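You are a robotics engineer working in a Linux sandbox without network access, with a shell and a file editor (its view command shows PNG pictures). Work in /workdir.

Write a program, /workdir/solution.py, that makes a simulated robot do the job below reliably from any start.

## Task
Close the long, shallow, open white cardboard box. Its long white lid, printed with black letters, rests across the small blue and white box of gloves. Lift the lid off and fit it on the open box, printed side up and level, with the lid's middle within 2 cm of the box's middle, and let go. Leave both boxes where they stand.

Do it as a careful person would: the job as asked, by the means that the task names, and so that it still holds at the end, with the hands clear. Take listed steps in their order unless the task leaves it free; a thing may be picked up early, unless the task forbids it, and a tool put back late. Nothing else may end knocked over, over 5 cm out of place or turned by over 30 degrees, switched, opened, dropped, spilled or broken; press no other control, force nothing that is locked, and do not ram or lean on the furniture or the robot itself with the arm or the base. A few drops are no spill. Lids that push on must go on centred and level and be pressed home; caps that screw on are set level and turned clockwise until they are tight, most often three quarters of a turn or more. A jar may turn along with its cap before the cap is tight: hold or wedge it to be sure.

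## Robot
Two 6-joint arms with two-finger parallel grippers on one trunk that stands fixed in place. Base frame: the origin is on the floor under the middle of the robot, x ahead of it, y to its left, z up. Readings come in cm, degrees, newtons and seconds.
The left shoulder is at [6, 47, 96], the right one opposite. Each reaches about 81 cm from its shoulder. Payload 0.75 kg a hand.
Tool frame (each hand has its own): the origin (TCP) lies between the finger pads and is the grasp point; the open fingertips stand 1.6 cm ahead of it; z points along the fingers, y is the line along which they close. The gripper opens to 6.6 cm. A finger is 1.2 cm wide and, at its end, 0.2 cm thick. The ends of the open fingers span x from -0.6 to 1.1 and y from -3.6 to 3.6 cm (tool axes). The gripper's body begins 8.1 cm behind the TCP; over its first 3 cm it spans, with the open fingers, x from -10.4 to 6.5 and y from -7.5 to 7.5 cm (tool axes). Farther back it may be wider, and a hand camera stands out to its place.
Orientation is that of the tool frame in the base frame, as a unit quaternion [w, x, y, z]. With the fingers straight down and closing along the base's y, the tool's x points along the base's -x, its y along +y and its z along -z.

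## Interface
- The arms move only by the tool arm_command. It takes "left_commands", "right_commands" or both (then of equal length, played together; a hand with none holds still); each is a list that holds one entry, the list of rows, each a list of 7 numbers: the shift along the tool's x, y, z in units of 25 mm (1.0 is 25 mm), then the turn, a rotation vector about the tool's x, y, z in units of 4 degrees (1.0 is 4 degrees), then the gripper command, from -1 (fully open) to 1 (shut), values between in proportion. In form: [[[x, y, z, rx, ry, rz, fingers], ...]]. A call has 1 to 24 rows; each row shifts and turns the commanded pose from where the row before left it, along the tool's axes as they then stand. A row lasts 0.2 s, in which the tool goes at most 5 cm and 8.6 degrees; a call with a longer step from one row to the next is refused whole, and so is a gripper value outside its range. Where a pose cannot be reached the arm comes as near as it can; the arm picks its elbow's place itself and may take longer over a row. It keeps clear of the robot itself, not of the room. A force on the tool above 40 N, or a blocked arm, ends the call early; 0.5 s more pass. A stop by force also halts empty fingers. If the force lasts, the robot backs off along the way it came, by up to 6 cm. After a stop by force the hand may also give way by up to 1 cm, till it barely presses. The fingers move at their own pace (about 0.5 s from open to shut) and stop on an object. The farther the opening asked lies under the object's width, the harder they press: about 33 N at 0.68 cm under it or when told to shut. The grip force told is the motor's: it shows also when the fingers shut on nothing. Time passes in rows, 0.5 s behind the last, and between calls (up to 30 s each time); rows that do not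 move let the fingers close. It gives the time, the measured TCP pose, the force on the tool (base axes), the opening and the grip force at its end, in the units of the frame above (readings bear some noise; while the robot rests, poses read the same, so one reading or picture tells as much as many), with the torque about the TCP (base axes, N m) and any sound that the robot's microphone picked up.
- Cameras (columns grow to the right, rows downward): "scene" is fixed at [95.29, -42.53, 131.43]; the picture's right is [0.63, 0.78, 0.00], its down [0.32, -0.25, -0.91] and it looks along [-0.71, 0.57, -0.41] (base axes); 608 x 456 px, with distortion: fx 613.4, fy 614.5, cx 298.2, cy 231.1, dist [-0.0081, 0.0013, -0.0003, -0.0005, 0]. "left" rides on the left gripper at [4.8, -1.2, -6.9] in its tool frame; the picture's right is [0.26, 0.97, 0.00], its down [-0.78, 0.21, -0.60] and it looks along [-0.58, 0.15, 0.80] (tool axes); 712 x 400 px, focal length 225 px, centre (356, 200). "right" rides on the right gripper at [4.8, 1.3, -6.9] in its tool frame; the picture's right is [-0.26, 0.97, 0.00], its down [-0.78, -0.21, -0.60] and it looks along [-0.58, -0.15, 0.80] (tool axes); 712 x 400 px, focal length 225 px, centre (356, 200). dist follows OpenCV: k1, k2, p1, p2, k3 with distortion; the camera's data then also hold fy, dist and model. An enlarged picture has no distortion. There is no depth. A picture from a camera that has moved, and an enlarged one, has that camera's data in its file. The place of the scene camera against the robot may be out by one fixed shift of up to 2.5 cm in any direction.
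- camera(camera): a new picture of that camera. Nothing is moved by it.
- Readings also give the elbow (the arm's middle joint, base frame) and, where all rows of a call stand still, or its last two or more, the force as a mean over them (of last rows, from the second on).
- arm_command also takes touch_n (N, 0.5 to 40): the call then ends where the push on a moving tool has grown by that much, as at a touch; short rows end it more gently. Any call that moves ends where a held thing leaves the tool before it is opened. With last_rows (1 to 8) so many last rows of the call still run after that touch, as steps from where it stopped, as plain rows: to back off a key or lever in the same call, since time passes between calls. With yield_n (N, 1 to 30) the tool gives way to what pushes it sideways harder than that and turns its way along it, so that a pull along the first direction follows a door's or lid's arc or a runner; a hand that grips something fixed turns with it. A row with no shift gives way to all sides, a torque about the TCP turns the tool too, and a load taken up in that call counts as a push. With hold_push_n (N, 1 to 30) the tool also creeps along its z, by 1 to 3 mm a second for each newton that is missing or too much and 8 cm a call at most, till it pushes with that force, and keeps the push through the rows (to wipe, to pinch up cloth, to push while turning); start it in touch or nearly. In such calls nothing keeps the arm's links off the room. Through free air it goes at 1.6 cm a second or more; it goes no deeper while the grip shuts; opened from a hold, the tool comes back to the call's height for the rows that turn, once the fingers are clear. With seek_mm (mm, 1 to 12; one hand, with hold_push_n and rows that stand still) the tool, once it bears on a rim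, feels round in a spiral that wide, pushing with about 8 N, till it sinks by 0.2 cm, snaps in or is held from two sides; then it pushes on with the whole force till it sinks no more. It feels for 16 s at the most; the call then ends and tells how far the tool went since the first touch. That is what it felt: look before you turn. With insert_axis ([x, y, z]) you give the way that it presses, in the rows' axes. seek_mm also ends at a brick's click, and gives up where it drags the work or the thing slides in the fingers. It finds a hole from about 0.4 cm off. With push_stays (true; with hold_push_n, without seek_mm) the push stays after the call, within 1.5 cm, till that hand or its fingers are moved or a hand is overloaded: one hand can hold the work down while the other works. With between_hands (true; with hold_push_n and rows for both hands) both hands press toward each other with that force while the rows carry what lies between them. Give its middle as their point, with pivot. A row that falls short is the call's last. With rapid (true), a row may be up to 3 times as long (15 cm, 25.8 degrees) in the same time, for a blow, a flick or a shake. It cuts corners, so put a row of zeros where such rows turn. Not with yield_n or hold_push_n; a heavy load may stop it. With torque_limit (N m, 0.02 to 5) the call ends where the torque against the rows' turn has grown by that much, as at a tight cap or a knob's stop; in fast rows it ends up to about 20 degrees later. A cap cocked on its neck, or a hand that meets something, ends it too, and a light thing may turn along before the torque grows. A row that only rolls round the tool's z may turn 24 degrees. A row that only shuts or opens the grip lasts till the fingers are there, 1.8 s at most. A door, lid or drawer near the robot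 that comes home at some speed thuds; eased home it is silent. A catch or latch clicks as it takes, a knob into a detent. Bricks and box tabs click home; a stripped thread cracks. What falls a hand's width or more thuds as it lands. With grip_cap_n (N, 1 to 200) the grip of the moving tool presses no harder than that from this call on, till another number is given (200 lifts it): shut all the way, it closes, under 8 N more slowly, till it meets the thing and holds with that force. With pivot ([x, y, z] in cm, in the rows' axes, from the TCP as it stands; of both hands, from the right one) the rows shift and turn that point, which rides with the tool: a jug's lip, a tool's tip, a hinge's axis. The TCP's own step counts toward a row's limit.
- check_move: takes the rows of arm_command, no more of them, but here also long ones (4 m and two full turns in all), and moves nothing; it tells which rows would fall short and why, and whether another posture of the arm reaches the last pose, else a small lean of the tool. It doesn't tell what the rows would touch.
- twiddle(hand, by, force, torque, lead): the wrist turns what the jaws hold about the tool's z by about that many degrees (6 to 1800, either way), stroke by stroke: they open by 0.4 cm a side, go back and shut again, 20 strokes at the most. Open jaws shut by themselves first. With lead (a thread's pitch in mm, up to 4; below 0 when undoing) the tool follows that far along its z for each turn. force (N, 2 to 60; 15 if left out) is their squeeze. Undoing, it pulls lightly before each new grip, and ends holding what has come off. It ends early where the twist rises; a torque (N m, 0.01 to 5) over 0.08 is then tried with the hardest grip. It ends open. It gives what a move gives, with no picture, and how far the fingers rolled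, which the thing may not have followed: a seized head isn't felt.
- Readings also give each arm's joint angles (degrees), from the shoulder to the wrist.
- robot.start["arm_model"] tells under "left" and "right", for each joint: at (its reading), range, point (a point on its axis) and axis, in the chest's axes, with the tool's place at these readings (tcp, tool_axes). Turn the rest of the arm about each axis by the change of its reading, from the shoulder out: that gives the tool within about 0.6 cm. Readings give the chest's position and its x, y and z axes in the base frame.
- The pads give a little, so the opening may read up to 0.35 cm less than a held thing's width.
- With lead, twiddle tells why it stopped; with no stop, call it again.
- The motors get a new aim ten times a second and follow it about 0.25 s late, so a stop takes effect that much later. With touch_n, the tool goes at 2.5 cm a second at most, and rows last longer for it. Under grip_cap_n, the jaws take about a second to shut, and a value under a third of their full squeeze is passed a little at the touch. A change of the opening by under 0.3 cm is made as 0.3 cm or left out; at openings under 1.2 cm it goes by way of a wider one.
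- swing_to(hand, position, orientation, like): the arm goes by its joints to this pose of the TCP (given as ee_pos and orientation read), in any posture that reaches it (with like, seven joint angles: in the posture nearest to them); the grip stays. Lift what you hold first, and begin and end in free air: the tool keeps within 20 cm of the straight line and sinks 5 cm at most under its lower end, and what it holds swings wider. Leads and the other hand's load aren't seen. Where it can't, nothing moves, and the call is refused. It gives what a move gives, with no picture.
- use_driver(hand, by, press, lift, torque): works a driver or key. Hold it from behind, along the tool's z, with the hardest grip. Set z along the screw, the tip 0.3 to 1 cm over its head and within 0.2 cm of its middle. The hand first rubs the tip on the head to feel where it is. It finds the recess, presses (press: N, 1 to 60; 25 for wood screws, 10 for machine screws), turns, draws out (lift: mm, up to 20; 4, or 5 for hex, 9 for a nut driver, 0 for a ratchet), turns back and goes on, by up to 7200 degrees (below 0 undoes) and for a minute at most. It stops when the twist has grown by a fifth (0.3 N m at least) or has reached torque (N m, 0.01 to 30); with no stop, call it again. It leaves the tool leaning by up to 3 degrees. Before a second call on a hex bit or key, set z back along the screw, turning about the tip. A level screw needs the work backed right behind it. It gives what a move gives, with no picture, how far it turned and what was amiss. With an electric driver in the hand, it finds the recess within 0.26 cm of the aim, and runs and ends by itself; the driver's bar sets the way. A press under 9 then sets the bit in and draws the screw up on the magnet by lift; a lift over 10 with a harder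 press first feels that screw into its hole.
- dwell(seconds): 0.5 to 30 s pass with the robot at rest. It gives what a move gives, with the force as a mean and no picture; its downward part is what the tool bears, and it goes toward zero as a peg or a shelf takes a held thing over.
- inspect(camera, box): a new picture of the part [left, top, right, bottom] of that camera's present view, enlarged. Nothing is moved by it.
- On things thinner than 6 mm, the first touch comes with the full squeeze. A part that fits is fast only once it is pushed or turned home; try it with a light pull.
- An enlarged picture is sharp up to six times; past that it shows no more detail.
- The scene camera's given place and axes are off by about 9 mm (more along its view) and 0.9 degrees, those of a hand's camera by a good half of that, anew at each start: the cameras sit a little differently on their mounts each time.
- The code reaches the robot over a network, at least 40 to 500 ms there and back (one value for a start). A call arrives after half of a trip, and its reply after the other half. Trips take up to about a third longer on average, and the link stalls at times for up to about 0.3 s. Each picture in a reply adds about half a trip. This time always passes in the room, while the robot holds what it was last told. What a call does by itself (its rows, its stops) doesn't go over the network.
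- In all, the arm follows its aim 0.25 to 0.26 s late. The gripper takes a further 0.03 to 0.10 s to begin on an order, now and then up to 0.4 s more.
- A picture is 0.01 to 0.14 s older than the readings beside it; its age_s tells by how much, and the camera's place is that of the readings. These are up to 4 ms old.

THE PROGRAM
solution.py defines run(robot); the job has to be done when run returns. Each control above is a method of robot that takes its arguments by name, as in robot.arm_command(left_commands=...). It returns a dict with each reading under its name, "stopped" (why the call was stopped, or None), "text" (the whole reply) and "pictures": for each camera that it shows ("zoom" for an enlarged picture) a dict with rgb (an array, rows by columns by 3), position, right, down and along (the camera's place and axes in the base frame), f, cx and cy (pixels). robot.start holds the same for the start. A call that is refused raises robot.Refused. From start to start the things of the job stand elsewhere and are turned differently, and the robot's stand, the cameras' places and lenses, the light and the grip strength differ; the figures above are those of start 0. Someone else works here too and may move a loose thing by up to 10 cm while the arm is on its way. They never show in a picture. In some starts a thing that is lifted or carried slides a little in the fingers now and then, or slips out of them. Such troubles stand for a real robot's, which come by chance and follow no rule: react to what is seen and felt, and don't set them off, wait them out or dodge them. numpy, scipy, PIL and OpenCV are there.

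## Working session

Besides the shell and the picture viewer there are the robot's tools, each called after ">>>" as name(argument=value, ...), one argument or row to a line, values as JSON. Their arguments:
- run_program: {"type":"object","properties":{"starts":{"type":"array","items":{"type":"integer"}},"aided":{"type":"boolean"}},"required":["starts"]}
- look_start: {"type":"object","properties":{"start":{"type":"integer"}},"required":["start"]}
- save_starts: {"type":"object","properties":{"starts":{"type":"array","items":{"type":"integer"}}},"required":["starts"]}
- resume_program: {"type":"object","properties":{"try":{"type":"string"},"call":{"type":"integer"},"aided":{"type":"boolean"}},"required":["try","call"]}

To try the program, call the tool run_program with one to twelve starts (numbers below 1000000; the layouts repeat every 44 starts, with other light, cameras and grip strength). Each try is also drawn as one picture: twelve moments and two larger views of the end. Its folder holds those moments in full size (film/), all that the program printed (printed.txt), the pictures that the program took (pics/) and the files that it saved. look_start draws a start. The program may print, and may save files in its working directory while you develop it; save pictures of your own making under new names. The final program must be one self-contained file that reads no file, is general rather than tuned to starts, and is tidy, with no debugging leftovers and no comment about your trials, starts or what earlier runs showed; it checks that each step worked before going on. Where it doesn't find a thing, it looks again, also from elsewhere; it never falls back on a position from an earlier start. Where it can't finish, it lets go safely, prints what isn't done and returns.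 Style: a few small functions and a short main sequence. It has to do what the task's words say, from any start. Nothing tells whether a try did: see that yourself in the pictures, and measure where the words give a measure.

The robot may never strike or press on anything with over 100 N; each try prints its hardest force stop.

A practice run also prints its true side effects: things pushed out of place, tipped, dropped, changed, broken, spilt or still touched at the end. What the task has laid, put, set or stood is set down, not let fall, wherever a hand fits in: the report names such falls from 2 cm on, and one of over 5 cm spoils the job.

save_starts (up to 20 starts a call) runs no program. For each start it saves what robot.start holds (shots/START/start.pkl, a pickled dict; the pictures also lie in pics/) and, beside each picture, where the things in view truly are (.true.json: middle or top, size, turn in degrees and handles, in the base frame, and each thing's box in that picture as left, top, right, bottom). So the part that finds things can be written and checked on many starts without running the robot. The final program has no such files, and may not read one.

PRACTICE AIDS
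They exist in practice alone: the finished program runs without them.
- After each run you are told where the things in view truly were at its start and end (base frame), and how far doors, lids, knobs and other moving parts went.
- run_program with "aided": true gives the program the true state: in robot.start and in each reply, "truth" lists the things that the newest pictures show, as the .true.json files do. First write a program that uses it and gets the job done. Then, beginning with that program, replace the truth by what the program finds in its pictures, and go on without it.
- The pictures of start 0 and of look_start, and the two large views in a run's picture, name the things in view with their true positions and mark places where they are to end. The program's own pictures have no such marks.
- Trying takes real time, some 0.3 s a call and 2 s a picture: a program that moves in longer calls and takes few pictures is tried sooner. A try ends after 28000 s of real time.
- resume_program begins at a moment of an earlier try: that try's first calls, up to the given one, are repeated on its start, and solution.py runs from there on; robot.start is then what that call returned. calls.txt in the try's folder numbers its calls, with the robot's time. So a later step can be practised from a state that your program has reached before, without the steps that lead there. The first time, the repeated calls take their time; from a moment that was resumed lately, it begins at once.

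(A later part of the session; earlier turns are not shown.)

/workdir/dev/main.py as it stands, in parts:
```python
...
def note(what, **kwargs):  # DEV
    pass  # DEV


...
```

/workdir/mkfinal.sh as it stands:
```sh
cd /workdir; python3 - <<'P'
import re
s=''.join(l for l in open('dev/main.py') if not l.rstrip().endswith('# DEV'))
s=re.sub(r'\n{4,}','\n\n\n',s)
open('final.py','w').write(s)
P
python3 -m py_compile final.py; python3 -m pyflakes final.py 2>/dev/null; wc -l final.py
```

>>> run_program(
  starts=[298,342,79,299,343,387],
  aided=true,
)

```text
start 298: the program ran to its end; ended at 207 s after 204 calls; force stops 0; side effects: none; picture: runs/061_start298/film.png
truly, at the start (base frame, cm): chart paper box lid middle [49.0, -4.9, 98.2], turned 0.0 degrees; chart paper box middle [48.8, 24.0, 91.6], turned 16.0 degrees; centrifuge power button middle [53.7, -56.4, 92.6], slid to -0.0 (shut 0.0, open 0.2); centrifuge speed knob middle [53.0, -51.0, 93.2], turned to 0.0 degrees (shut 0.0, open 270.0); box of nitrile gloves middle [49.0, -4.9, 93.3], turned -90.0 degrees; centrifuge lid middle [67.9, -48.0, 107.6], turned to -0.0 degrees (shut 0.0, open 100.0); centrifuge middle [68.2, -48.0, 98.0], turned -90.0 degrees
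truly, at the end (base frame, cm): chart paper box lid middle [47.7, 23.6, 91.9], turned 16.0 degrees; chart paper box middle [47.6, 23.7, 91.6], turned 16.0 degrees; box of nitrile gloves middle [49.0, -4.9, 93.3], turned -90.0 degrees
truly, parts that move: centrifuge power button slides from 0 (shut) to 2 (open) mm: -0 at the start, -0 to -0 on the way, -0 at the end; centrifuge speed knob turns from 0 (shut) to 270 (open) degrees: 0 at the start, 0 to 0 on the way, 0 at the end; centrifuge lid turns from 0 (shut) to 100 (open) degrees: -0 at the start, -0 to -0 on the way, -0 at the end

start 342: the program ran to its end; ended at 197 s after 136 calls; force stops 0; side effects: none; picture: runs/061_start342/film.png
truly, at the start (base frame, cm): chart paper box lid middle [49.0, -4.9, 98.2], turned 0.0 degrees; chart paper box middle [48.8, 24.0, 91.6], turned 17.0 degrees; centrifuge power button middle [53.7, -56.4, 92.6], slid to -0.0 (shut 0.0, open 0.2); centrifuge speed knob middle [53.1, -51.0, 93.2], turned to 0.0 degrees (shut 0.0, open 270.0); steel bath lid middle [51.5, 56.0, 120.7], turned -90.0 degrees; centrifuge lid middle [67.9, -48.0, 107.6], turned to -0.0 degrees (shut 0.0, open 100.0); warming bath return hose middle [62.3, 43.0, 128.3]; box of nitrile gloves middle [49.0, -4.9, 93.3], turned -90.0 degrees; centrifuge middle [68.2, -48.0, 98.0], turned -90.0 degrees
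truly, at the end (base frame, cm): chart paper box lid middle [48.3, 23.8, 91.9], turned 16.0 degrees; chart paper box middle [48.2, 23.7, 91.6], turned 16.0 degrees; box of nitrile gloves middle [49.0, -4.9, 93.3], turned -90.0 degrees
truly, parts that move: centrifuge power button slides from 0 (shut) to 2 (open) mm: -0 at the start, -0 to -0 on the way, -0 at the end; centrifuge speed knob turns from 0 (shut) to 270 (open) degrees: 0 at the start, 0 to 0 on the way, 0 at the end; centrifuge lid turns from 0 (shut) to 100 (open) degrees: -0 at the start, -0 to -0 on the way, -0 at the end

start 79: the program ran to its end; ended at 263 s after 195 calls; force stops 0; side effects: none; picture: runs/061_start79/film.png
truly, at the start (base frame, cm): chart paper box lid middle [40.9, -13.0, 98.2], turned 0.0 degrees; chart paper box middle [35.4, 19.3, 91.6], turned 137.0 degrees; centrifuge speed knob middle [48.0, -51.0, 93.2], turned to 0.0 degrees (shut 0.0, open 270.0); box of nitrile gloves middle [40.9, -13.0, 93.3], turned -90.0 degrees; centrifuge lid middle [62.9, -48.0, 107.6], turned to -0.0 degrees (shut 0.0, open 100.0); centrifuge middle [63.2, -48.0, 98.0], turned -90.0 degrees
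truly, at the end (base frame, cm): chart paper box lid middle [35.7, 19.5, 91.9], turned -41.0 degrees; chart paper box middle [35.7, 19.6, 91.6], turned 139.0 degrees; box of nitrile gloves middle [40.9, -13.0, 93.3], turned -90.0 degrees; steel bath lid middle [46.5, 56.0, 120.7], turned -90.0 degrees
truly, parts that move: centrifuge speed knob turns from 0 (shut) to 270 (open) degrees: 0 at the start, 0 to 0 on the way, 0 at the end; centrifuge lid turns from 0 (shut) to 100 (open) degrees: -0 at the start, -0 to -0 on the way, -0 at the end
Trouble: the lid has slid in the fingers

start 299: the program ran to its end; ended at 231 s after 133 calls; force stops 0; side effects: none; picture: runs/061_start299/film.png
truly, at the start (base frame, cm): chart paper box lid middle [40.9, -13.0, 98.2], turned 0.0 degrees; chart paper box middle [35.4, 19.3, 91.6], turned 137.0 degrees; centrifuge speed knob middle [48.0, -51.0, 93.2], turned to 0.0 degrees (shut 0.0, open 270.0); box of nitrile gloves middle [40.9, -13.0, 93.3], turned -90.0 degrees; centrifuge lid middle [62.9, -48.0, 107.6], turned to -0.0 degrees (shut 0.0, open 100.0); centrifuge middle [63.2, -48.0, 98.0], turned -90.0 degrees
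truly, at the end (base frame, cm): chart paper box lid middle [36.3, 18.9, 91.9], turned -42.0 degrees; chart paper box middle [36.2, 18.9, 91.6], turned 139.0 degrees; box of nitrile gloves middle [40.9, -13.0, 93.3], turned -90.0 degrees
truly, parts that move: centrifuge speed knob turns from 0 (shut) to 270 (open) degrees: 0 at the start, 0 to 0 on the way, 0 at the end; centrifuge lid turns from 0 (shut) to 100 (open) degrees: -0 at the start, -0 to -0 on the way, -0 at the end

start 343: the program ran to its end; ended at 191 s after 126 calls; force stops 0; side effects: none; picture: runs/061_start343/film.png
truly, at the start (base frame, cm): chart paper box lid middle [40.9, -13.0, 98.2], turned 0.0 degrees; chart paper box middle [35.4, 19.3, 91.6], turned 137.0 degrees; centrifuge power button middle [48.7, -56.4, 92.6], slid to -0.0 (shut 0.0, open 0.2); centrifuge speed knob middle [48.0, -51.0, 93.2], turned to 0.0 degrees (shut 0.0, open 270.0); box of nitrile gloves middle [40.9, -13.0, 93.3], turned -90.0 degrees; centrifuge lid middle [62.9, -48.0, 107.6], turned to -0.0 degrees (shut 0.0, open 100.0); centrifuge middle [63.2, -48.0, 98.0], turned -90.0 degrees
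truly, at the end (base frame, cm): chart paper box lid middle [36.4, 19.9, 91.9], turned -40.0 degrees; chart paper box middle [36.4, 20.0, 91.6], turned 140.0 degrees; box of nitrile gloves middle [40.9, -13.0, 93.3], turned -90.0 degrees
truly, parts that move: centrifuge power button slides from 0 (shut) to 2 (open) mm: -0 at the start, -0 to -0 on the way, -0 at the end; centrifuge speed knob turns from 0 (shut) to 270 (open) degrees: 0 at the start, 0 to 0 on the way, 0 at the end; centrifuge lid turns from 0 (shut) to 100 (open) degrees: -0 at the start, -0 to -0 on the way, -0 at the end

start 387: the program ran to its end; ended at 230 s after 145 calls; force stops 0; side effects: none; picture: runs/061_start387/film.png
truly, at the start (base frame, cm): chart paper box lid middle [40.9, -13.0, 98.2], turned 0.0 degrees; chart paper box middle [35.4, 19.3, 91.6], turned 137.0 degrees; centrifuge power button middle [48.7, -56.4, 92.6], slid to -0.0 (shut 0.0, open 0.2); centrifuge speed knob middle [48.0, -51.0, 93.2], turned to 0.0 degrees (shut 0.0, open 270.0); centrifuge lid middle [62.9, -48.0, 107.6], turned to -0.0 degrees (shut 0.0, open 100.0); box of nitrile gloves middle [40.9, -13.0, 93.3], turned -90.0 degrees; centrifuge middle [63.2, -48.0, 98.0], turned -90.0 degrees
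truly, at the end (base frame, cm): chart paper box lid middle [35.1, 18.3, 91.9], turned -42.0 degrees; chart paper box middle [35.1, 18.4, 91.6], turned 138.0 degrees; box of nitrile gloves middle [40.9, -13.0, 93.3], turned -90.0 degrees
truly, parts that move: centrifuge power button slides from 0 (shut) to 2 (open) mm: -0 at the start, -0 to -0 on the way, -0 at the end; centrifuge speed knob turns from 0 (shut) to 270 (open) degrees: 0 at the start, 0 to 0 on the way, 0 at the end; centrifuge lid turns from 0 (shut) to 100 (open) degrees: -0 at the start, -0 to -0 on the way, -0 at the end
```

```bash
cd /workdir; sh mkfinal.sh; cp final.py solution.py; cp final.py final_061.py; cp dev/main.py dev/main_061.py; grep -c "note(\|DEV" solution.py; awk 'length>120' solution.py | wc -l; wc -l solution.py; python3 -m pyflakes solution.py 2>&1 | head; python3 -c "import solution"
```

```text
988 final.py
0
0
988 solution.py
python3.13: No module named pyflakes
```

>>> run_program(
  starts=[440,444,448,452,456,460,464,468,472,476,480,483],
)

```text
start 440: the program ran to its end; ended at 184 s after 138 calls; force stops 0; side effects: none; picture: runs/062_start440/film.png
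truly, at the start (base frame, cm): chart paper box lid middle [54.0, -5.1, 98.2], turned 0.0 degrees; chart paper box middle [44.8, 19.5, 91.6], turned -170.0 degrees; box of nitrile gloves middle [54.0, -5.1, 93.3], turned -90.0 degrees
truly, at the end (base frame, cm): chart paper box lid middle [43.8, 19.4, 91.9], turned 10.0 degrees; chart paper box middle [43.7, 19.4, 91.6], turned -170.0 degrees; box of nitrile gloves middle [54.0, -5.1, 93.3], turned -90.0 degrees
truly, parts that move: centrifuge speed knob turns from 0 (shut) to 270 (open) degrees: 0 at the start, 0 to 0 on the way, 0 at the end; centrifuge lid turns from 0 (shut) to 100 (open) degrees: -0 at the start, -0 to -0 on the way, -0 at the end

start 444: the program ran to its end; ended at 205 s after 113 calls; force stops 0; side effects: none; picture: runs/062_start444/film.png
truly, at the start (base frame, cm): chart paper box lid middle [44.0, -7.9, 98.2], turned 0.0 degrees; chart paper box middle [39.0, 19.4, 91.6], turned -22.0 degrees; centrifuge power button middle [48.7, -61.4, 92.6], slid to -0.0 (shut 0.0, open 0.2); centrifuge speed knob middle [48.0, -56.0, 93.2], turned to 0.0 degrees (shut 0.0, open 270.0); centrifuge lid middle [62.9, -53.0, 107.6], turned to -0.0 degrees (shut 0.0, open 100.0); centrifuge middle [63.2, -53.0, 98.0], turned -90.0 degrees; box of nitrile gloves middle [44.0, -7.9, 93.3], turned -90.0 degrees
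truly, at the end (base frame, cm): chart paper box lid middle [39.4, 19.7, 91.9], turned -20.0 degrees; chart paper box middle [39.4, 19.7, 91.6], turned -20.0 degrees; box of nitrile gloves middle [44.0, -7.9, 93.3], turned -90.0 degrees; steel bath lid middle [46.5, 51.0, 120.7], turned -90.0 degrees
truly, parts that move: centrifuge power button slides from 0 (shut) to 2 (open) mm: -0 at the start, -0 to -0 on the way, -0 at the end; centrifuge speed knob turns from 0 (shut) to 270 (open) degrees: 0 at the start, 0 to 0 on the way, 0 at the end; centrifuge lid turns from 0 (shut) to 100 (open) degrees: -0 at the start, -0 to -0 on the way, -0 at the end

start 448: the program ran to its end; ended at 173 s after 107 calls; force stops 0; side effects: none; picture: runs/062_start448/film.png
truly, at the start (base frame, cm): chart paper box lid middle [49.0, -9.8, 98.2], turned 0.0 degrees; chart paper box middle [44.2, 17.5, 91.6], turned 9.0 degrees; centrifuge speed knob middle [53.1, -51.0, 93.2], turned to 0.0 degrees (shut 0.0, open 270.0); box of nitrile gloves middle [49.0, -9.8, 93.3], turned -90.0 degrees; centrifuge lid middle [67.9, -48.0, 107.6], turned to -0.0 degrees (shut 0.0, open 100.0); centrifuge middle [68.2, -48.0, 98.0], turned -90.0 degrees
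truly, at the end (base frame, cm): chart paper box lid middle [44.3, 17.5, 91.9], turned 10.0 degrees; chart paper box middle [44.2, 17.6, 91.6], turned 10.0 degrees; box of nitrile gloves middle [49.0, -9.8, 93.3], turned -90.0 degrees
truly, parts that move: centrifuge speed knob turns from 0 (shut) to 270 (open) degrees: 0 at the start, 0 to 0 on the way, 0 at the end; centrifuge lid turns from 0 (shut) to 100 (open) degrees: -0 at the start, -0 to -0 on the way, -0 at the end

start 452: the program ran to its end; ended at 169 s after 116 calls; force stops 0; side effects: none; picture: runs/062_start452/film.png
truly, at the start (base frame, cm): chart paper box lid middle [51.4, -8.0, 98.2], turned 0.0 degrees; chart paper box middle [38.6, 23.7, 91.6], turned -6.0 degrees; centrifuge lid middle [62.9, -43.0, 107.6], turned to -0.0 degrees (shut 0.0, open 100.0); warming bath return hose middle [57.3, 48.0, 128.3]; steel bath lid middle [46.5, 61.0, 120.7], turned -90.0 degrees; centrifuge middle [63.2, -43.0, 98.0], turned -90.0 degrees; box of nitrile gloves middle [51.4, -8.0, 93.3], turned -90.0 degrees; warming bath cord middle [79.2, 26.7, 114.8]
truly, at the end (base frame, cm): chart paper box lid middle [38.9, 24.0, 91.9], turned -4.0 degrees; chart paper box middle [38.8, 24.1, 91.6], turned -4.0 degrees; box of nitrile gloves middle [51.4, -8.0, 93.3], turned -90.0 degrees
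truly, parts that move: centrifuge lid turns from 0 (shut) to 100 (open) degrees: -0 at the start, -0 to -0 on the way, -0 at the end; centrifuge speed knob turns from 0 (shut) to 270 (open) degrees: 0 at the start, 0 to 0 on the way, 0 at the end

start 456: the program ran to its end; ended at 170 s after 119 calls; force stops 0; side effects: none; picture: runs/062_start456/film.png
truly, at the start (base frame, cm): chart paper box lid middle [49.0, -4.5, 98.2], turned 0.0 degrees; chart paper box middle [46.9, 22.5, 91.6], turned 168.0 degrees; centrifuge power button middle [53.7, -56.4, 92.6], slid to -0.0 (shut 0.0, open 0.2); centrifuge speed knob middle [53.0, -51.0, 93.2], turned to 0.0 degrees (shut 0.0, open 270.0); centrifuge lid middle [67.9, -48.0, 107.6], turned to -0.0 degrees (shut 0.0, open 100.0); centrifuge middle [68.2, -48.0, 98.0], turned -90.0 degrees; box of nitrile gloves middle [49.0, -4.5, 93.3], turned -90.0 degrees
truly, at the end (base frame, cm): chart paper box lid middle [47.1, 23.0, 91.9], turned -10.0 degrees; chart paper box middle [47.0, 23.1, 91.6], turned 170.0 degrees; box of nitrile gloves middle [49.0, -4.5, 93.3], turned -90.0 degrees
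truly, parts that move: centrifuge power button slides from 0 (shut) to 2 (open) mm: -0 at the start, -0 to -0 on the way, -0 at the end; centrifuge speed knob turns from 0 (shut) to 270 (open) degrees: 0 at the start, 0 to 0 on the way, 0 at the end; centrifuge lid turns from 0 (shut) to 100 (open) degrees: -0 at the start, -0 to -0 on the way, -0 at the end

start 460: the program ran to its end; ended at 175 s after 123 calls; force stops 0; side effects: none; picture: runs/062_start460/film.png
truly, at the start (base frame, cm): chart paper box lid middle [49.0, -1.2, 98.2], turned 0.0 degrees; chart paper box middle [56.5, 22.1, 91.6], turned -8.0 degrees; centrifuge power button middle [53.7, -56.4, 92.6], slid to -0.0 (shut 0.0, open 0.2); centrifuge lid middle [67.9, -48.0, 107.6], turned to -0.0 degrees (shut 0.0, open 100.0); centrifuge middle [68.2, -48.0, 98.0], turned -90.0 degrees; box of nitrile gloves middle [49.0, -1.2, 93.3], turned -90.0 degrees; steel bath lid middle [51.5, 56.0, 120.7], turned -90.0 degrees; warming bath return hose middle [62.3, 43.0, 128.3]
truly, at the end (base frame, cm): chart paper box lid middle [56.6, 22.3, 91.9], turned -6.0 degrees; chart paper box middle [56.5, 22.4, 91.6], turned -6.0 degrees; box of nitrile gloves middle [49.0, -1.2, 93.3], turned -90.0 degrees; warming bath return hose middle [62.3, 43.0, 128.3]; steel bath lid middle [51.5, 56.0, 120.7], turned -90.0 degrees
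truly, parts that move: centrifuge power button slides from 0 (shut) to 2 (open) mm: -0 at the start, -0 to -0 on the way, -0 at the end; centrifuge lid turns from 0 (shut) to 100 (open) degrees: -0 at the start, -0 to -0 on the way, -0 at the end; centrifuge speed knob turns from 0 (shut) to 270 (open) degrees: 0 at the start, 0 to 0 on the way, 0 at the end

start 464: the program ran to its end; ended at 129 s after 88 calls; force stops 0; side effects: none; picture: runs/062_start464/film.png
truly, at the start (base frame, cm): chart paper box lid middle [54.0, -4.8, 98.2], turned 0.0 degrees; chart paper box middle [49.9, 24.4, 91.6], turned 13.0 degrees; centrifuge power button middle [58.7, -56.4, 92.6], slid to -0.0 (shut 0.0, open 0.2); box of nitrile gloves middle [54.0, -4.8, 93.3], turned -90.0 degrees; centrifuge lid middle [72.9, -48.0, 107.6], turned to -0.0 degrees (shut 0.0, open 100.0); centrifuge middle [73.2, -48.0, 98.0], turned -90.0 degrees
truly, at the end (base frame, cm): chart paper box lid middle [49.7, 24.3, 91.9], turned 14.0 degrees; chart paper box middle [49.6, 24.2, 91.6], turned 14.0 degrees; box of nitrile gloves middle [54.0, -4.8, 93.3], turned -90.0 degrees
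truly, parts that move: centrifuge power button slides from 0 (shut) to 2 (open) mm: -0 at the start, -0 to -0 on the way, -0 at the end; centrifuge lid turns from 0 (shut) to 100 (open) degrees: -0 at the start, -0 to -0 on the way, -0 at the end

start 468: the program ran to its end; ended at 193 s after 124 calls; force stops 0; side effects: none; picture: runs/062_start468/film.png
truly, at the start (base frame, cm): chart paper box lid middle [64.9, -18.0, 98.2], turned 0.0 degrees; chart paper box middle [62.7, 13.4, 91.6], turned -28.0 degrees
truly, at the end (base frame, cm): chart paper box lid middle [63.8, 13.9, 91.9], turned -26.0 degrees; chart paper box middle [63.7, 13.9, 91.6], turned -26.0 degrees; box of nitrile gloves middle [64.9, -18.0, 93.3], turned -90.0 degrees
truly, parts that move: centrifuge lid turns from 0 (shut) to 100 (open) degrees: -0 at the start, -0 to -0 on the way, -0 at the end

start 472: the program ran to its end; ended at 165 s after 111 calls; force stops 0; side effects: none; picture: runs/062_start472/film.png
truly, at the start (base frame, cm): chart paper box lid middle [42.6, -18.0, 98.2], turned 0.0 degrees; chart paper box middle [44.6, 5.6, 91.6], turned 14.0 degrees; box of nitrile gloves middle [42.6, -18.0, 93.3], turned -90.0 degrees; centrifuge speed knob middle [53.0, -56.0, 93.2], turned to 0.0 degrees (shut 0.0, open 270.0); centrifuge lid middle [67.9, -53.0, 107.6], turned to -0.0 degrees (shut 0.0, open 100.0)
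truly, at the end (base frame, cm): chart paper box lid middle [44.5, 5.8, 91.9], turned 16.0 degrees; chart paper box middle [44.4, 5.8, 91.6], turned 16.0 degrees; box of nitrile gloves middle [42.6, -18.0, 93.3], turned -90.0 degrees; warming bath return hose middle [62.3, 38.0, 128.3]; steel bath lid middle [51.5, 51.0, 120.7], turned -90.0 degrees
truly, parts that move: centrifuge speed knob turns from 0 (shut) to 270 (open) degrees: 0 at the start, 0 to 0 on the way, 0 at the end; centrifuge lid turns from 0 (shut) to 100 (open) degrees: -0 at the start, -0 to -0 on the way, -0 at the end

start 476: the program ran to its end; ended at 213 s after 131 calls; force stops 0; side effects: none; picture: runs/062_start476/film.png
truly, at the start (base frame, cm): chart paper box lid middle [60.9, -8.0, 98.2], turned 0.0 degrees; chart paper box middle [63.8, 15.7, 91.6], turned 4.0 degrees; centrifuge lid middle [67.9, -43.0, 107.6], turned to -0.0 degrees (shut 0.0, open 100.0); box of nitrile gloves middle [60.9, -8.0, 93.3], turned -90.0 degrees; centrifuge middle [68.2, -43.0, 98.0], turned -90.0 degrees
truly, at the end (base frame, cm): chart paper box lid middle [64.4, 16.1, 91.9], turned 5.0 degrees; chart paper box middle [64.3, 16.2, 91.6], turned 5.0 degrees; box of nitrile gloves middle [60.9, -8.0, 93.3], turned -90.0 degrees; warming bath return hose middle [62.3, 48.0, 128.3]
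truly, parts that move: centrifuge lid turns from 0 (shut) to 100 (open) degrees: -0 at the start, -0 to -0 on the way, -0 at the end; centrifuge speed knob turns from 0 (shut) to 270 (open) degrees: 0 at the start, 0 to 0 on the way, 0 at the end

start 480: the program ran to its end; ended at 156 s after 93 calls; force stops 0; side effects: none; picture: runs/062_start480/film.png
truly, at the start (base frame, cm): chart paper box lid middle [55.8, -3.0, 98.2], turned 0.0 degrees; chart paper box middle [50.2, 26.3, 91.6], turned -4.0 degrees; box of nitrile gloves middle [55.8, -3.0, 93.3], turned -90.0 degrees; warming bath return hose middle [62.3, 53.0, 128.3]; steel bath lid middle [51.5, 66.0, 120.7], turned -90.0 degrees
truly, at the end (base frame, cm): chart paper box lid middle [51.2, 27.1, 91.9], turned -1.0 degrees; chart paper box middle [51.1, 27.1, 91.6], turned -1.0 degrees; box of nitrile gloves middle [55.8, -3.0, 93.3], turned -90.0 degrees
truly, parts that move: centrifuge lid turns from 0 (shut) to 100 (open) degrees: -0 at the start, -0 to -0 on the way, -0 at the end

start 483: the simulator could not run this start; take another
```

View /workdir/runs/062_start468/film.png

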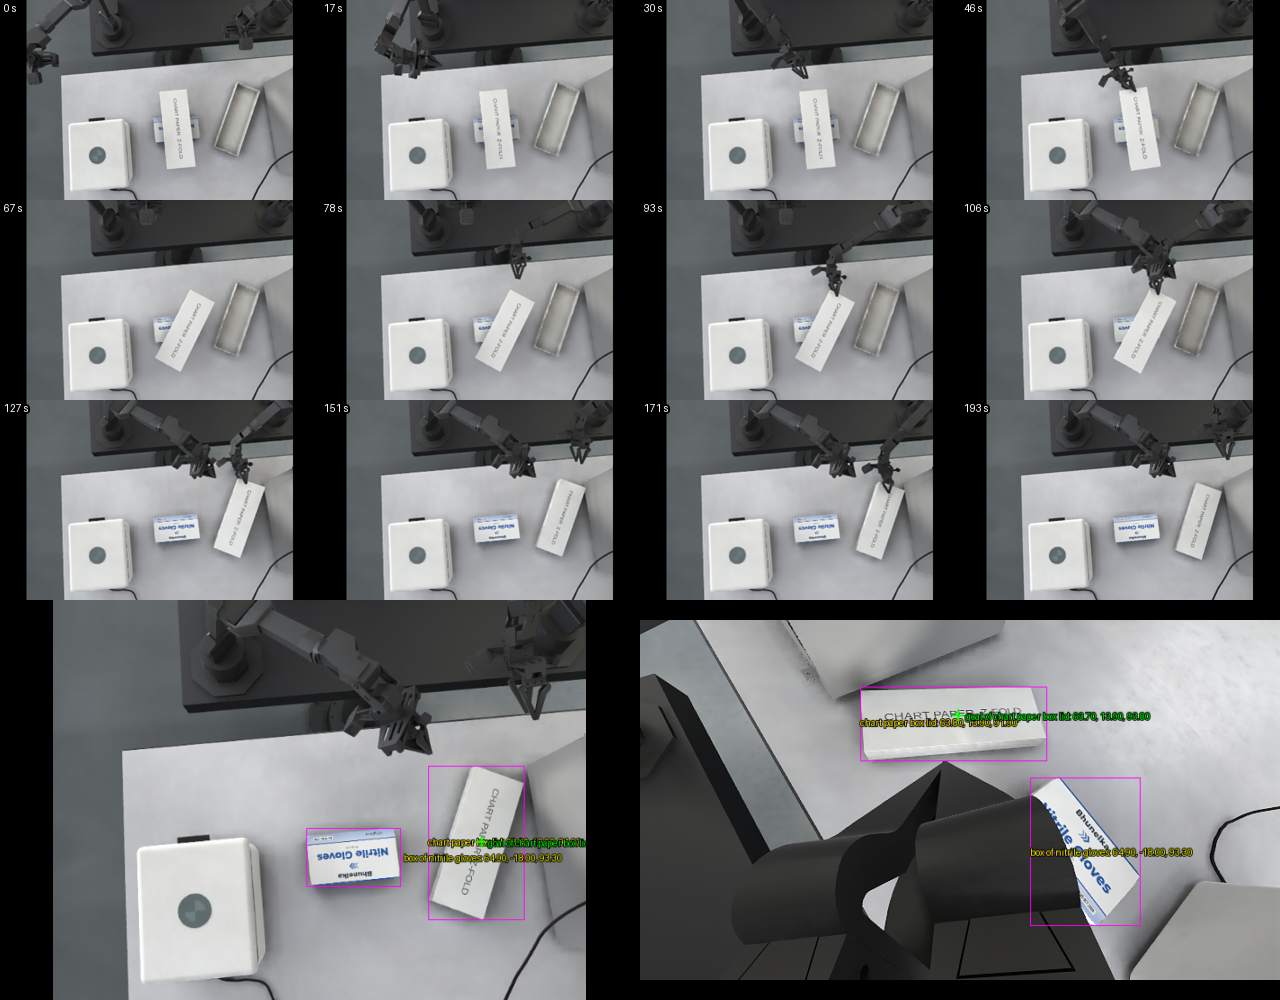

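```bash
cd /workdir; for d in runs/062_*; do echo $d $(cat $d/printed.txt | head -3); done
```

```text
runs/062_start440
runs/062_start444
runs/062_start448
runs/062_start452
runs/062_start456
runs/062_start460
runs/062_start464
runs/062_start468
runs/062_start472
runs/062_start476
runs/062_start480
```

>>> run_program(
  starts=[441,445,449,453,457,461,465,469,473,477,481,527],
)

```text
start 441: the program ran to its end; ended at 148 s after 102 calls; force stops 0; side effects: none; picture: runs/063_start441/film.png
truly, at the start (base frame, cm): chart paper box lid middle [49.0, -12.0, 98.2], turned 0.0 degrees; chart paper box middle [45.3, 19.5, 91.6], turned 13.0 degrees; centrifuge power button middle [53.7, -61.4, 92.6], slid to -0.0 (shut 0.0, open 0.2); centrifuge lid middle [67.9, -53.0, 107.6], turned to -0.0 degrees (shut 0.0, open 100.0); centrifuge middle [68.2, -53.0, 98.0], turned -90.0 degrees
truly, at the end (base frame, cm): chart paper box lid middle [44.6, 19.2, 91.9], turned 14.0 degrees; chart paper box middle [44.5, 19.3, 91.6], turned 14.0 degrees; box of nitrile gloves middle [49.0, -12.0, 93.3], turned -90.0 degrees
truly, parts that move: centrifuge power button slides from 0 (shut) to 2 (open) mm: -0 at the start, -0 to -0 on the way, -0 at the end; centrifuge lid turns from 0 (shut) to 100 (open) degrees: -0 at the start, -0 to -0 on the way, -0 at the end

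start 445: the program ran to its end; ended at 204 s after 122 calls; force stops 0; side effects: none; picture: runs/063_start445/film.png
truly, at the start (base frame, cm): chart paper box lid middle [41.0, -18.0, 98.2], turned 0.0 degrees; chart paper box middle [40.1, 21.8, 91.6], turned 179.0 degrees; centrifuge power button middle [48.7, -61.4, 92.6], slid to -0.0 (shut 0.0, open 0.2); centrifuge speed knob middle [48.0, -56.0, 93.2], turned to 0.0 degrees (shut 0.0, open 270.0); centrifuge lid middle [62.9, -53.0, 107.6], turned to -0.0 degrees (shut 0.0, open 100.0); centrifuge middle [63.2, -53.0, 98.0], turned -90.0 degrees; box of nitrile gloves middle [41.0, -18.0, 93.3], turned -90.0 degrees
truly, at the end (base frame, cm): chart paper box lid middle [39.8, 22.0, 91.9], turned 2.0 degrees; chart paper box middle [39.7, 22.1, 91.6], turned -178.0 degrees; box of nitrile gloves middle [41.0, -18.0, 93.3], turned -90.0 degrees
truly, parts that move: centrifuge power button slides from 0 (shut) to 2 (open) mm: -0 at the start, -0 to -0 on the way, -0 at the end; centrifuge speed knob turns from 0 (shut) to 270 (open) degrees: 0 at the start, 0 to 0 on the way, 0 at the end; centrifuge lid turns from 0 (shut) to 100 (open) degrees: -0 at the start, -0 to -0 on the way, -0 at the end

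start 449: the program ran to its end; ended at 302 s after 216 calls; force stops 0; side effects: none; picture: runs/063_start449/film.png
truly, at the start (base frame, cm): chart paper box lid middle [50.6, -13.0, 98.2], turned 0.0 degrees; chart paper box middle [54.6, 21.8, 91.6], turned -31.0 degrees; centrifuge power button middle [58.7, -56.4, 92.6], slid to -0.0 (shut 0.0, open 0.2); centrifuge speed knob middle [58.0, -51.0, 93.2], turned to 0.0 degrees (shut 0.0, open 270.0); box of nitrile gloves middle [50.6, -13.0, 93.3], turned -90.0 degrees; centrifuge lid middle [72.9, -48.0, 107.6], turned to -0.0 degrees (shut 0.0, open 100.0)
truly, at the end (base frame, cm): chart paper box lid middle [54.5, 21.2, 91.9], turned -32.0 degrees; chart paper box middle [54.4, 21.1, 91.6], turned -32.0 degrees; box of nitrile gloves middle [50.6, -13.0, 93.3], turned -90.0 degrees; steel bath lid middle [56.5, 56.0, 120.7], turned -90.0 degrees; warming bath return hose middle [67.3, 43.0, 128.3]
truly, parts that move: centrifuge power button slides from 0 (shut) to 2 (open) mm: -0 at the start, -0 to -0 on the way, -0 at the end; centrifuge speed knob turns from 0 (shut) to 270 (open) degrees: 0 at the start, 0 to 0 on the way, 0 at the end; centrifuge lid turns from 0 (shut) to 100 (open) degrees: -0 at the start, -0 to -0 on the way, -0 at the end
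Trouble: the lid has slid in the fingers

start 453: the program ran to its end; ended at 174 s after 117 calls; force stops 0; side effects: none; picture: runs/063_start453/film.png
truly, at the start (base frame, cm): chart paper box lid middle [49.0, -7.2, 98.2], turned 0.0 degrees; chart paper box middle [50.0, 17.5, 91.6], turned -21.0 degrees; box of nitrile gloves middle [49.0, -7.2, 93.3], turned -90.0 degrees
truly, at the end (base frame, cm): chart paper box lid middle [49.7, 18.0, 91.9], turned -19.0 degrees; chart paper box middle [49.6, 18.0, 91.6], turned -19.0 degrees; box of nitrile gloves middle [49.0, -7.2, 93.3], turned -90.0 degrees; steel bath lid middle [51.5, 56.0, 120.7], turned -90.0 degrees; warming bath return hose middle [62.3, 43.0, 128.3]
truly, parts that move: centrifuge lid turns from 0 (shut) to 100 (open) degrees: -0 at the start, -0 to -0 on the way, -0 at the end; centrifuge speed knob turns from 0 (shut) to 270 (open) degrees: 0 at the start, 0 to 0 on the way, 0 at the end

start 457: the program ran to its end; ended at 202 s after 134 calls; force stops 0; side effects: none; picture: runs/063_start457/film.png
truly, at the start (base frame, cm): chart paper box lid middle [54.8, -8.0, 98.2], turned 0.0 degrees; chart paper box middle [64.1, 12.4, 91.6], turned -174.0 degrees; box of nitrile gloves middle [54.8, -8.0, 93.3], turned -90.0 degrees
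truly, at the end (base frame, cm): chart paper box lid middle [64.3, 13.1, 91.9], turned 8.0 degrees; chart paper box middle [64.2, 13.1, 91.6], turned -172.0 degrees; box of nitrile gloves middle [54.8, -8.0, 93.3], turned -90.0 degrees; centrifuge lid middle [67.9, -43.0, 107.6], turned to -0.0 degrees (shut 0.0, open 100.0)
truly, parts that move: centrifuge lid turns from 0 (shut) to 100 (open) degrees: -0 at the start, -0 to -0 on the way, -0 at the end; centrifuge power button slides from 0 (shut) to 2 (open) mm: -0 at the start, -0 to -0 on the way, -0 at the end; centrifuge speed knob turns from 0 (shut) to 270 (open) degrees: 0 at the start, 0 to 0 on the way, 0 at the end

start 461: the program ran to its end; ended at 194 s after 117 calls; force stops 0; side effects: none; picture: runs/063_start461/film.png
truly, at the start (base frame, cm): chart paper box lid middle [49.0, -10.3, 98.2], turned 0.0 degrees; chart paper box middle [60.9, 16.4, 91.6], turned 11.0 degrees; centrifuge power button middle [53.7, -61.4, 92.6], slid to -0.0 (shut 0.0, open 0.2); centrifuge speed knob middle [53.0, -56.0, 93.2], turned to 0.0 degrees (shut 0.0, open 270.0); box of nitrile gloves middle [49.0, -10.3, 93.3], turned -90.0 degrees; steel bath lid middle [51.5, 51.0, 120.7], turned -90.0 degrees; warming bath return hose middle [62.3, 38.0, 128.3]; centrifuge lid middle [67.9, -53.0, 107.6], turned to -0.0 degrees (shut 0.0, open 100.0)
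truly, at the end (base frame, cm): chart paper box lid middle [61.3, 17.1, 91.9], turned 12.0 degrees; chart paper box middle [61.2, 17.1, 91.6], turned 12.0 degrees; box of nitrile gloves middle [49.0, -10.3, 93.3], turned -90.0 degrees; warming bath return hose middle [62.3, 38.0, 128.3]; steel bath lid middle [51.5, 51.0, 120.7], turned -90.0 degrees; warming bath cord middle [84.2, 16.7, 114.8]
truly, parts that move: centrifuge power button slides from 0 (shut) to 2 (open) mm: -0 at the start, -0 to -0 on the way, -0 at the end; centrifuge speed knob turns from 0 (shut) to 270 (open) degrees: 0 at the start, 0 to 0 on the way, 0 at the end; centrifuge lid turns from 0 (shut) to 100 (open) degrees: -0 at the start, -0 to -0 on the way, -0 at the end

start 465: the program ran to its end; ended at 282 s after 173 calls; force stops 0; side effects: none; picture: runs/063_start465/film.png
truly, at the start (base frame, cm): chart paper box lid middle [44.0, 0.4, 98.2], turned 0.0 degrees; chart paper box middle [35.8, 31.3, 91.6], turned 164.0 degrees; centrifuge speed knob middle [48.1, -46.0, 93.2], turned to 0.0 degrees (shut 0.0, open 270.0); centrifuge power button middle [48.7, -51.4, 92.6], slid to -0.0 (shut 0.0, open 0.2); centrifuge lid middle [62.9, -43.0, 107.6], turned to -0.0 degrees (shut 0.0, open 100.0); centrifuge middle [63.2, -43.0, 98.0], turned -90.0 degrees; steel bath lid middle [46.5, 61.0, 120.7], turned -90.0 degrees; warming bath return hose middle [57.3, 48.0, 128.3]; box of nitrile gloves middle [44.0, 0.4, 93.3], turned -90.0 degrees
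truly, at the end (base frame, cm): chart paper box lid middle [35.6, 30.5, 91.9], turned -18.0 degrees; chart paper box middle [35.5, 30.6, 91.6], turned 162.0 degrees; box of nitrile gloves middle [44.0, 0.4, 93.3], turned -90.0 degrees
truly, parts that move: centrifuge speed knob turns from 0 (shut) to 270 (open) degrees: 0 at the start, 0 to 0 on the way, 0 at the end; centrifuge power button slides from 0 (shut) to 2 (open) mm: -0 at the start, -0 to -0 on the way, -0 at the end; centrifuge lid turns from 0 (shut) to 100 (open) degrees: -0 at the start, -0 to -0 on the way, -0 at the end

start 469: the program ran to its end; ended at 243 s after 133 calls; force stops 0; side effects: none; picture: runs/063_start469/film.png
truly, at the start (base frame, cm): chart paper box lid middle [54.0, -9.7, 98.2], turned 0.0 degrees; chart paper box middle [58.6, 16.2, 91.6], turned -178.0 degrees; centrifuge power button middle [58.7, -61.4, 92.6], slid to -0.0 (shut 0.0, open 0.2); box of nitrile gloves middle [54.0, -9.7, 93.3], turned -90.0 degrees; centrifuge lid middle [72.9, -53.0, 107.6], turned to -0.0 degrees (shut 0.0, open 100.0); centrifuge middle [73.2, -53.0, 98.0], turned -90.0 degrees
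truly, at the end (base frame, cm): chart paper box lid middle [58.6, 16.9, 91.9], turned 3.0 degrees; chart paper box middle [58.6, 16.9, 91.6], turned -177.0 degrees; box of nitrile gloves middle [54.0, -9.7, 93.3], turned -90.0 degrees; steel bath lid middle [56.5, 51.0, 120.7], turned -90.0 degrees
truly, parts that move: centrifuge power button slides from 0 (shut) to 2 (open) mm: -0 at the start, -0 to -0 on the way, -0 at the end; centrifuge lid turns from 0 (shut) to 100 (open) degrees: -0 at the start, -0 to -0 on the way, -0 at the end

start 473: the program ran to its end; ended at 189 s after 138 calls; force stops 0; side effects: none; picture: runs/063_start473/film.png
truly, at the start (base frame, cm): chart paper box lid middle [54.0, -26.4, 98.2], turned 0.0 degrees; chart paper box middle [49.0, 12.9, 91.6], turned -9.0 degrees; centrifuge power button middle [58.7, -61.4, 92.6], slid to -0.0 (shut 0.0, open 0.2); centrifuge speed knob middle [58.0, -56.0, 93.2], turned to 0.0 degrees (shut 0.0, open 270.0)
truly, at the end (base frame, cm): chart paper box lid middle [49.6, 13.2, 91.9], turned -7.0 degrees; chart paper box middle [49.5, 13.2, 91.6], turned -7.0 degrees; box of nitrile gloves middle [54.0, -26.4, 93.3], turned -90.0 degrees
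truly, parts that move: centrifuge power button slides from 0 (shut) to 2 (open) mm: -0 at the start, -0 to -0 on the way, -0 at the end; centrifuge speed knob turns from 0 (shut) to 270 (open) degrees: 0 at the start, 0 to 0 on the way, 0 at the end; centrifuge lid turns from 0 (shut) to 100 (open) degrees: -0 at the start, -0 to -0 on the way, -0 at the end

start 477: the program ran to its end; ended at 175 s after 90 calls; force stops 0; side effects: none; picture: runs/063_start477/film.png
truly, at the start (base frame, cm): chart paper box lid middle [54.0, -22.9, 98.2], turned 0.0 degrees; chart paper box middle [47.1, 15.8, 91.6], turned -161.0 degrees; centrifuge speed knob middle [58.1, -51.0, 93.2], turned to 0.0 degrees (shut 0.0, open 270.0)
truly, at the end (base frame, cm): chart paper box lid middle [47.3, 16.0, 91.9], turned 21.0 degrees; chart paper box middle [47.4, 16.1, 91.6], turned -159.0 degrees; warming bath return hose middle [67.3, 43.0, 128.3]; steel bath lid middle [56.5, 56.0, 120.7], turned -90.0 degrees
truly, parts that move: centrifuge speed knob turns from 0 (shut) to 270 (open) degrees: 0 at the start, 0 to 0 on the way, 0 at the end; centrifuge lid turns from 0 (shut) to 100 (open) degrees: -0 at the start, -0 to -0 on the way, -0 at the end; centrifuge power button slides from 0 (shut) to 2 (open) mm: -0 at the start, -0 to -0 on the way, -0 at the end
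Trouble: stopped in row 24 (right hand): the held thing left the tool; the commanded pose is now the measured one

start 481: the program ran to its end; ended at 164 s after 157 calls; force stops 0; side effects: none; picture: runs/063_start481/film.png
truly, at the start (base frame, cm): chart paper box lid middle [54.0, 2.4, 98.2], turned 0.0 degrees; chart paper box middle [61.1, 25.9, 91.6], turned -179.0 degrees; centrifuge power button middle [58.7, -56.4, 92.6], slid to -0.0 (shut 0.0, open 0.2); centrifuge speed knob middle [58.1, -51.0, 93.2], turned to 0.0 degrees (shut 0.0, open 270.0); steel bath lid middle [56.5, 56.0, 120.7], turned -90.0 degrees; centrifuge lid middle [72.9, -48.0, 107.6], turned to -0.0 degrees (shut 0.0, open 100.0); warming bath return hose middle [67.3, 43.0, 128.3]; centrifuge middle [73.2, -48.0, 98.0], turned -90.0 degrees; box of nitrile gloves middle [54.0, 2.4, 93.3], turned -90.0 degrees
truly, at the end (base frame, cm): chart paper box lid middle [61.5, 26.4, 91.9], turned 3.0 degrees; chart paper box middle [61.4, 26.4, 91.6], turned -177.0 degrees; box of nitrile gloves middle [54.0, 2.4, 93.3], turned -90.0 degrees; steel bath lid middle [56.5, 56.0, 120.7], turned -90.0 degrees; warming bath return hose middle [67.3, 43.0, 128.3]
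truly, parts that move: centrifuge power button slides from 0 (shut) to 2 (open) mm: -0 at the start, -0 to -0 on the way, -0 at the end; centrifuge speed knob turns from 0 (shut) to 270 (open) degrees: 0 at the start, 0 to 0 on the way, 0 at the end; centrifuge lid turns from 0 (shut) to 100 (open) degrees: -0 at the start, -0 to -0 on the way, -0 at the end

start 527: the program ran to its end; ended at 141 s after 100 calls; force stops 0; side effects: none; picture: runs/063_start527/film.png
truly, at the start (base frame, cm): chart paper box lid middle [44.0, -4.7, 98.2], turned 0.0 degrees; chart paper box middle [41.9, 18.1, 91.6], turned -170.0 degrees; box of nitrile gloves middle [44.0, -4.7, 93.3], turned -90.0 degrees; steel bath lid middle [46.5, 56.0, 120.7], turned -90.0 degrees
truly, at the end (base frame, cm): chart paper box lid middle [41.5, 18.8, 91.9], turned 11.0 degrees; chart paper box middle [41.5, 18.7, 91.6], turned -169.0 degrees; box of nitrile gloves middle [44.0, -4.7, 93.3], turned -90.0 degrees
truly, parts that move: centrifuge speed knob turns from 0 (shut) to 270 (open) degrees: 0 at the start, 0 to 0 on the way, 0 at the end; centrifuge lid turns from 0 (shut) to 100 (open) degrees: -0 at the start, -0 to -0 on the way, -0 at the end
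```

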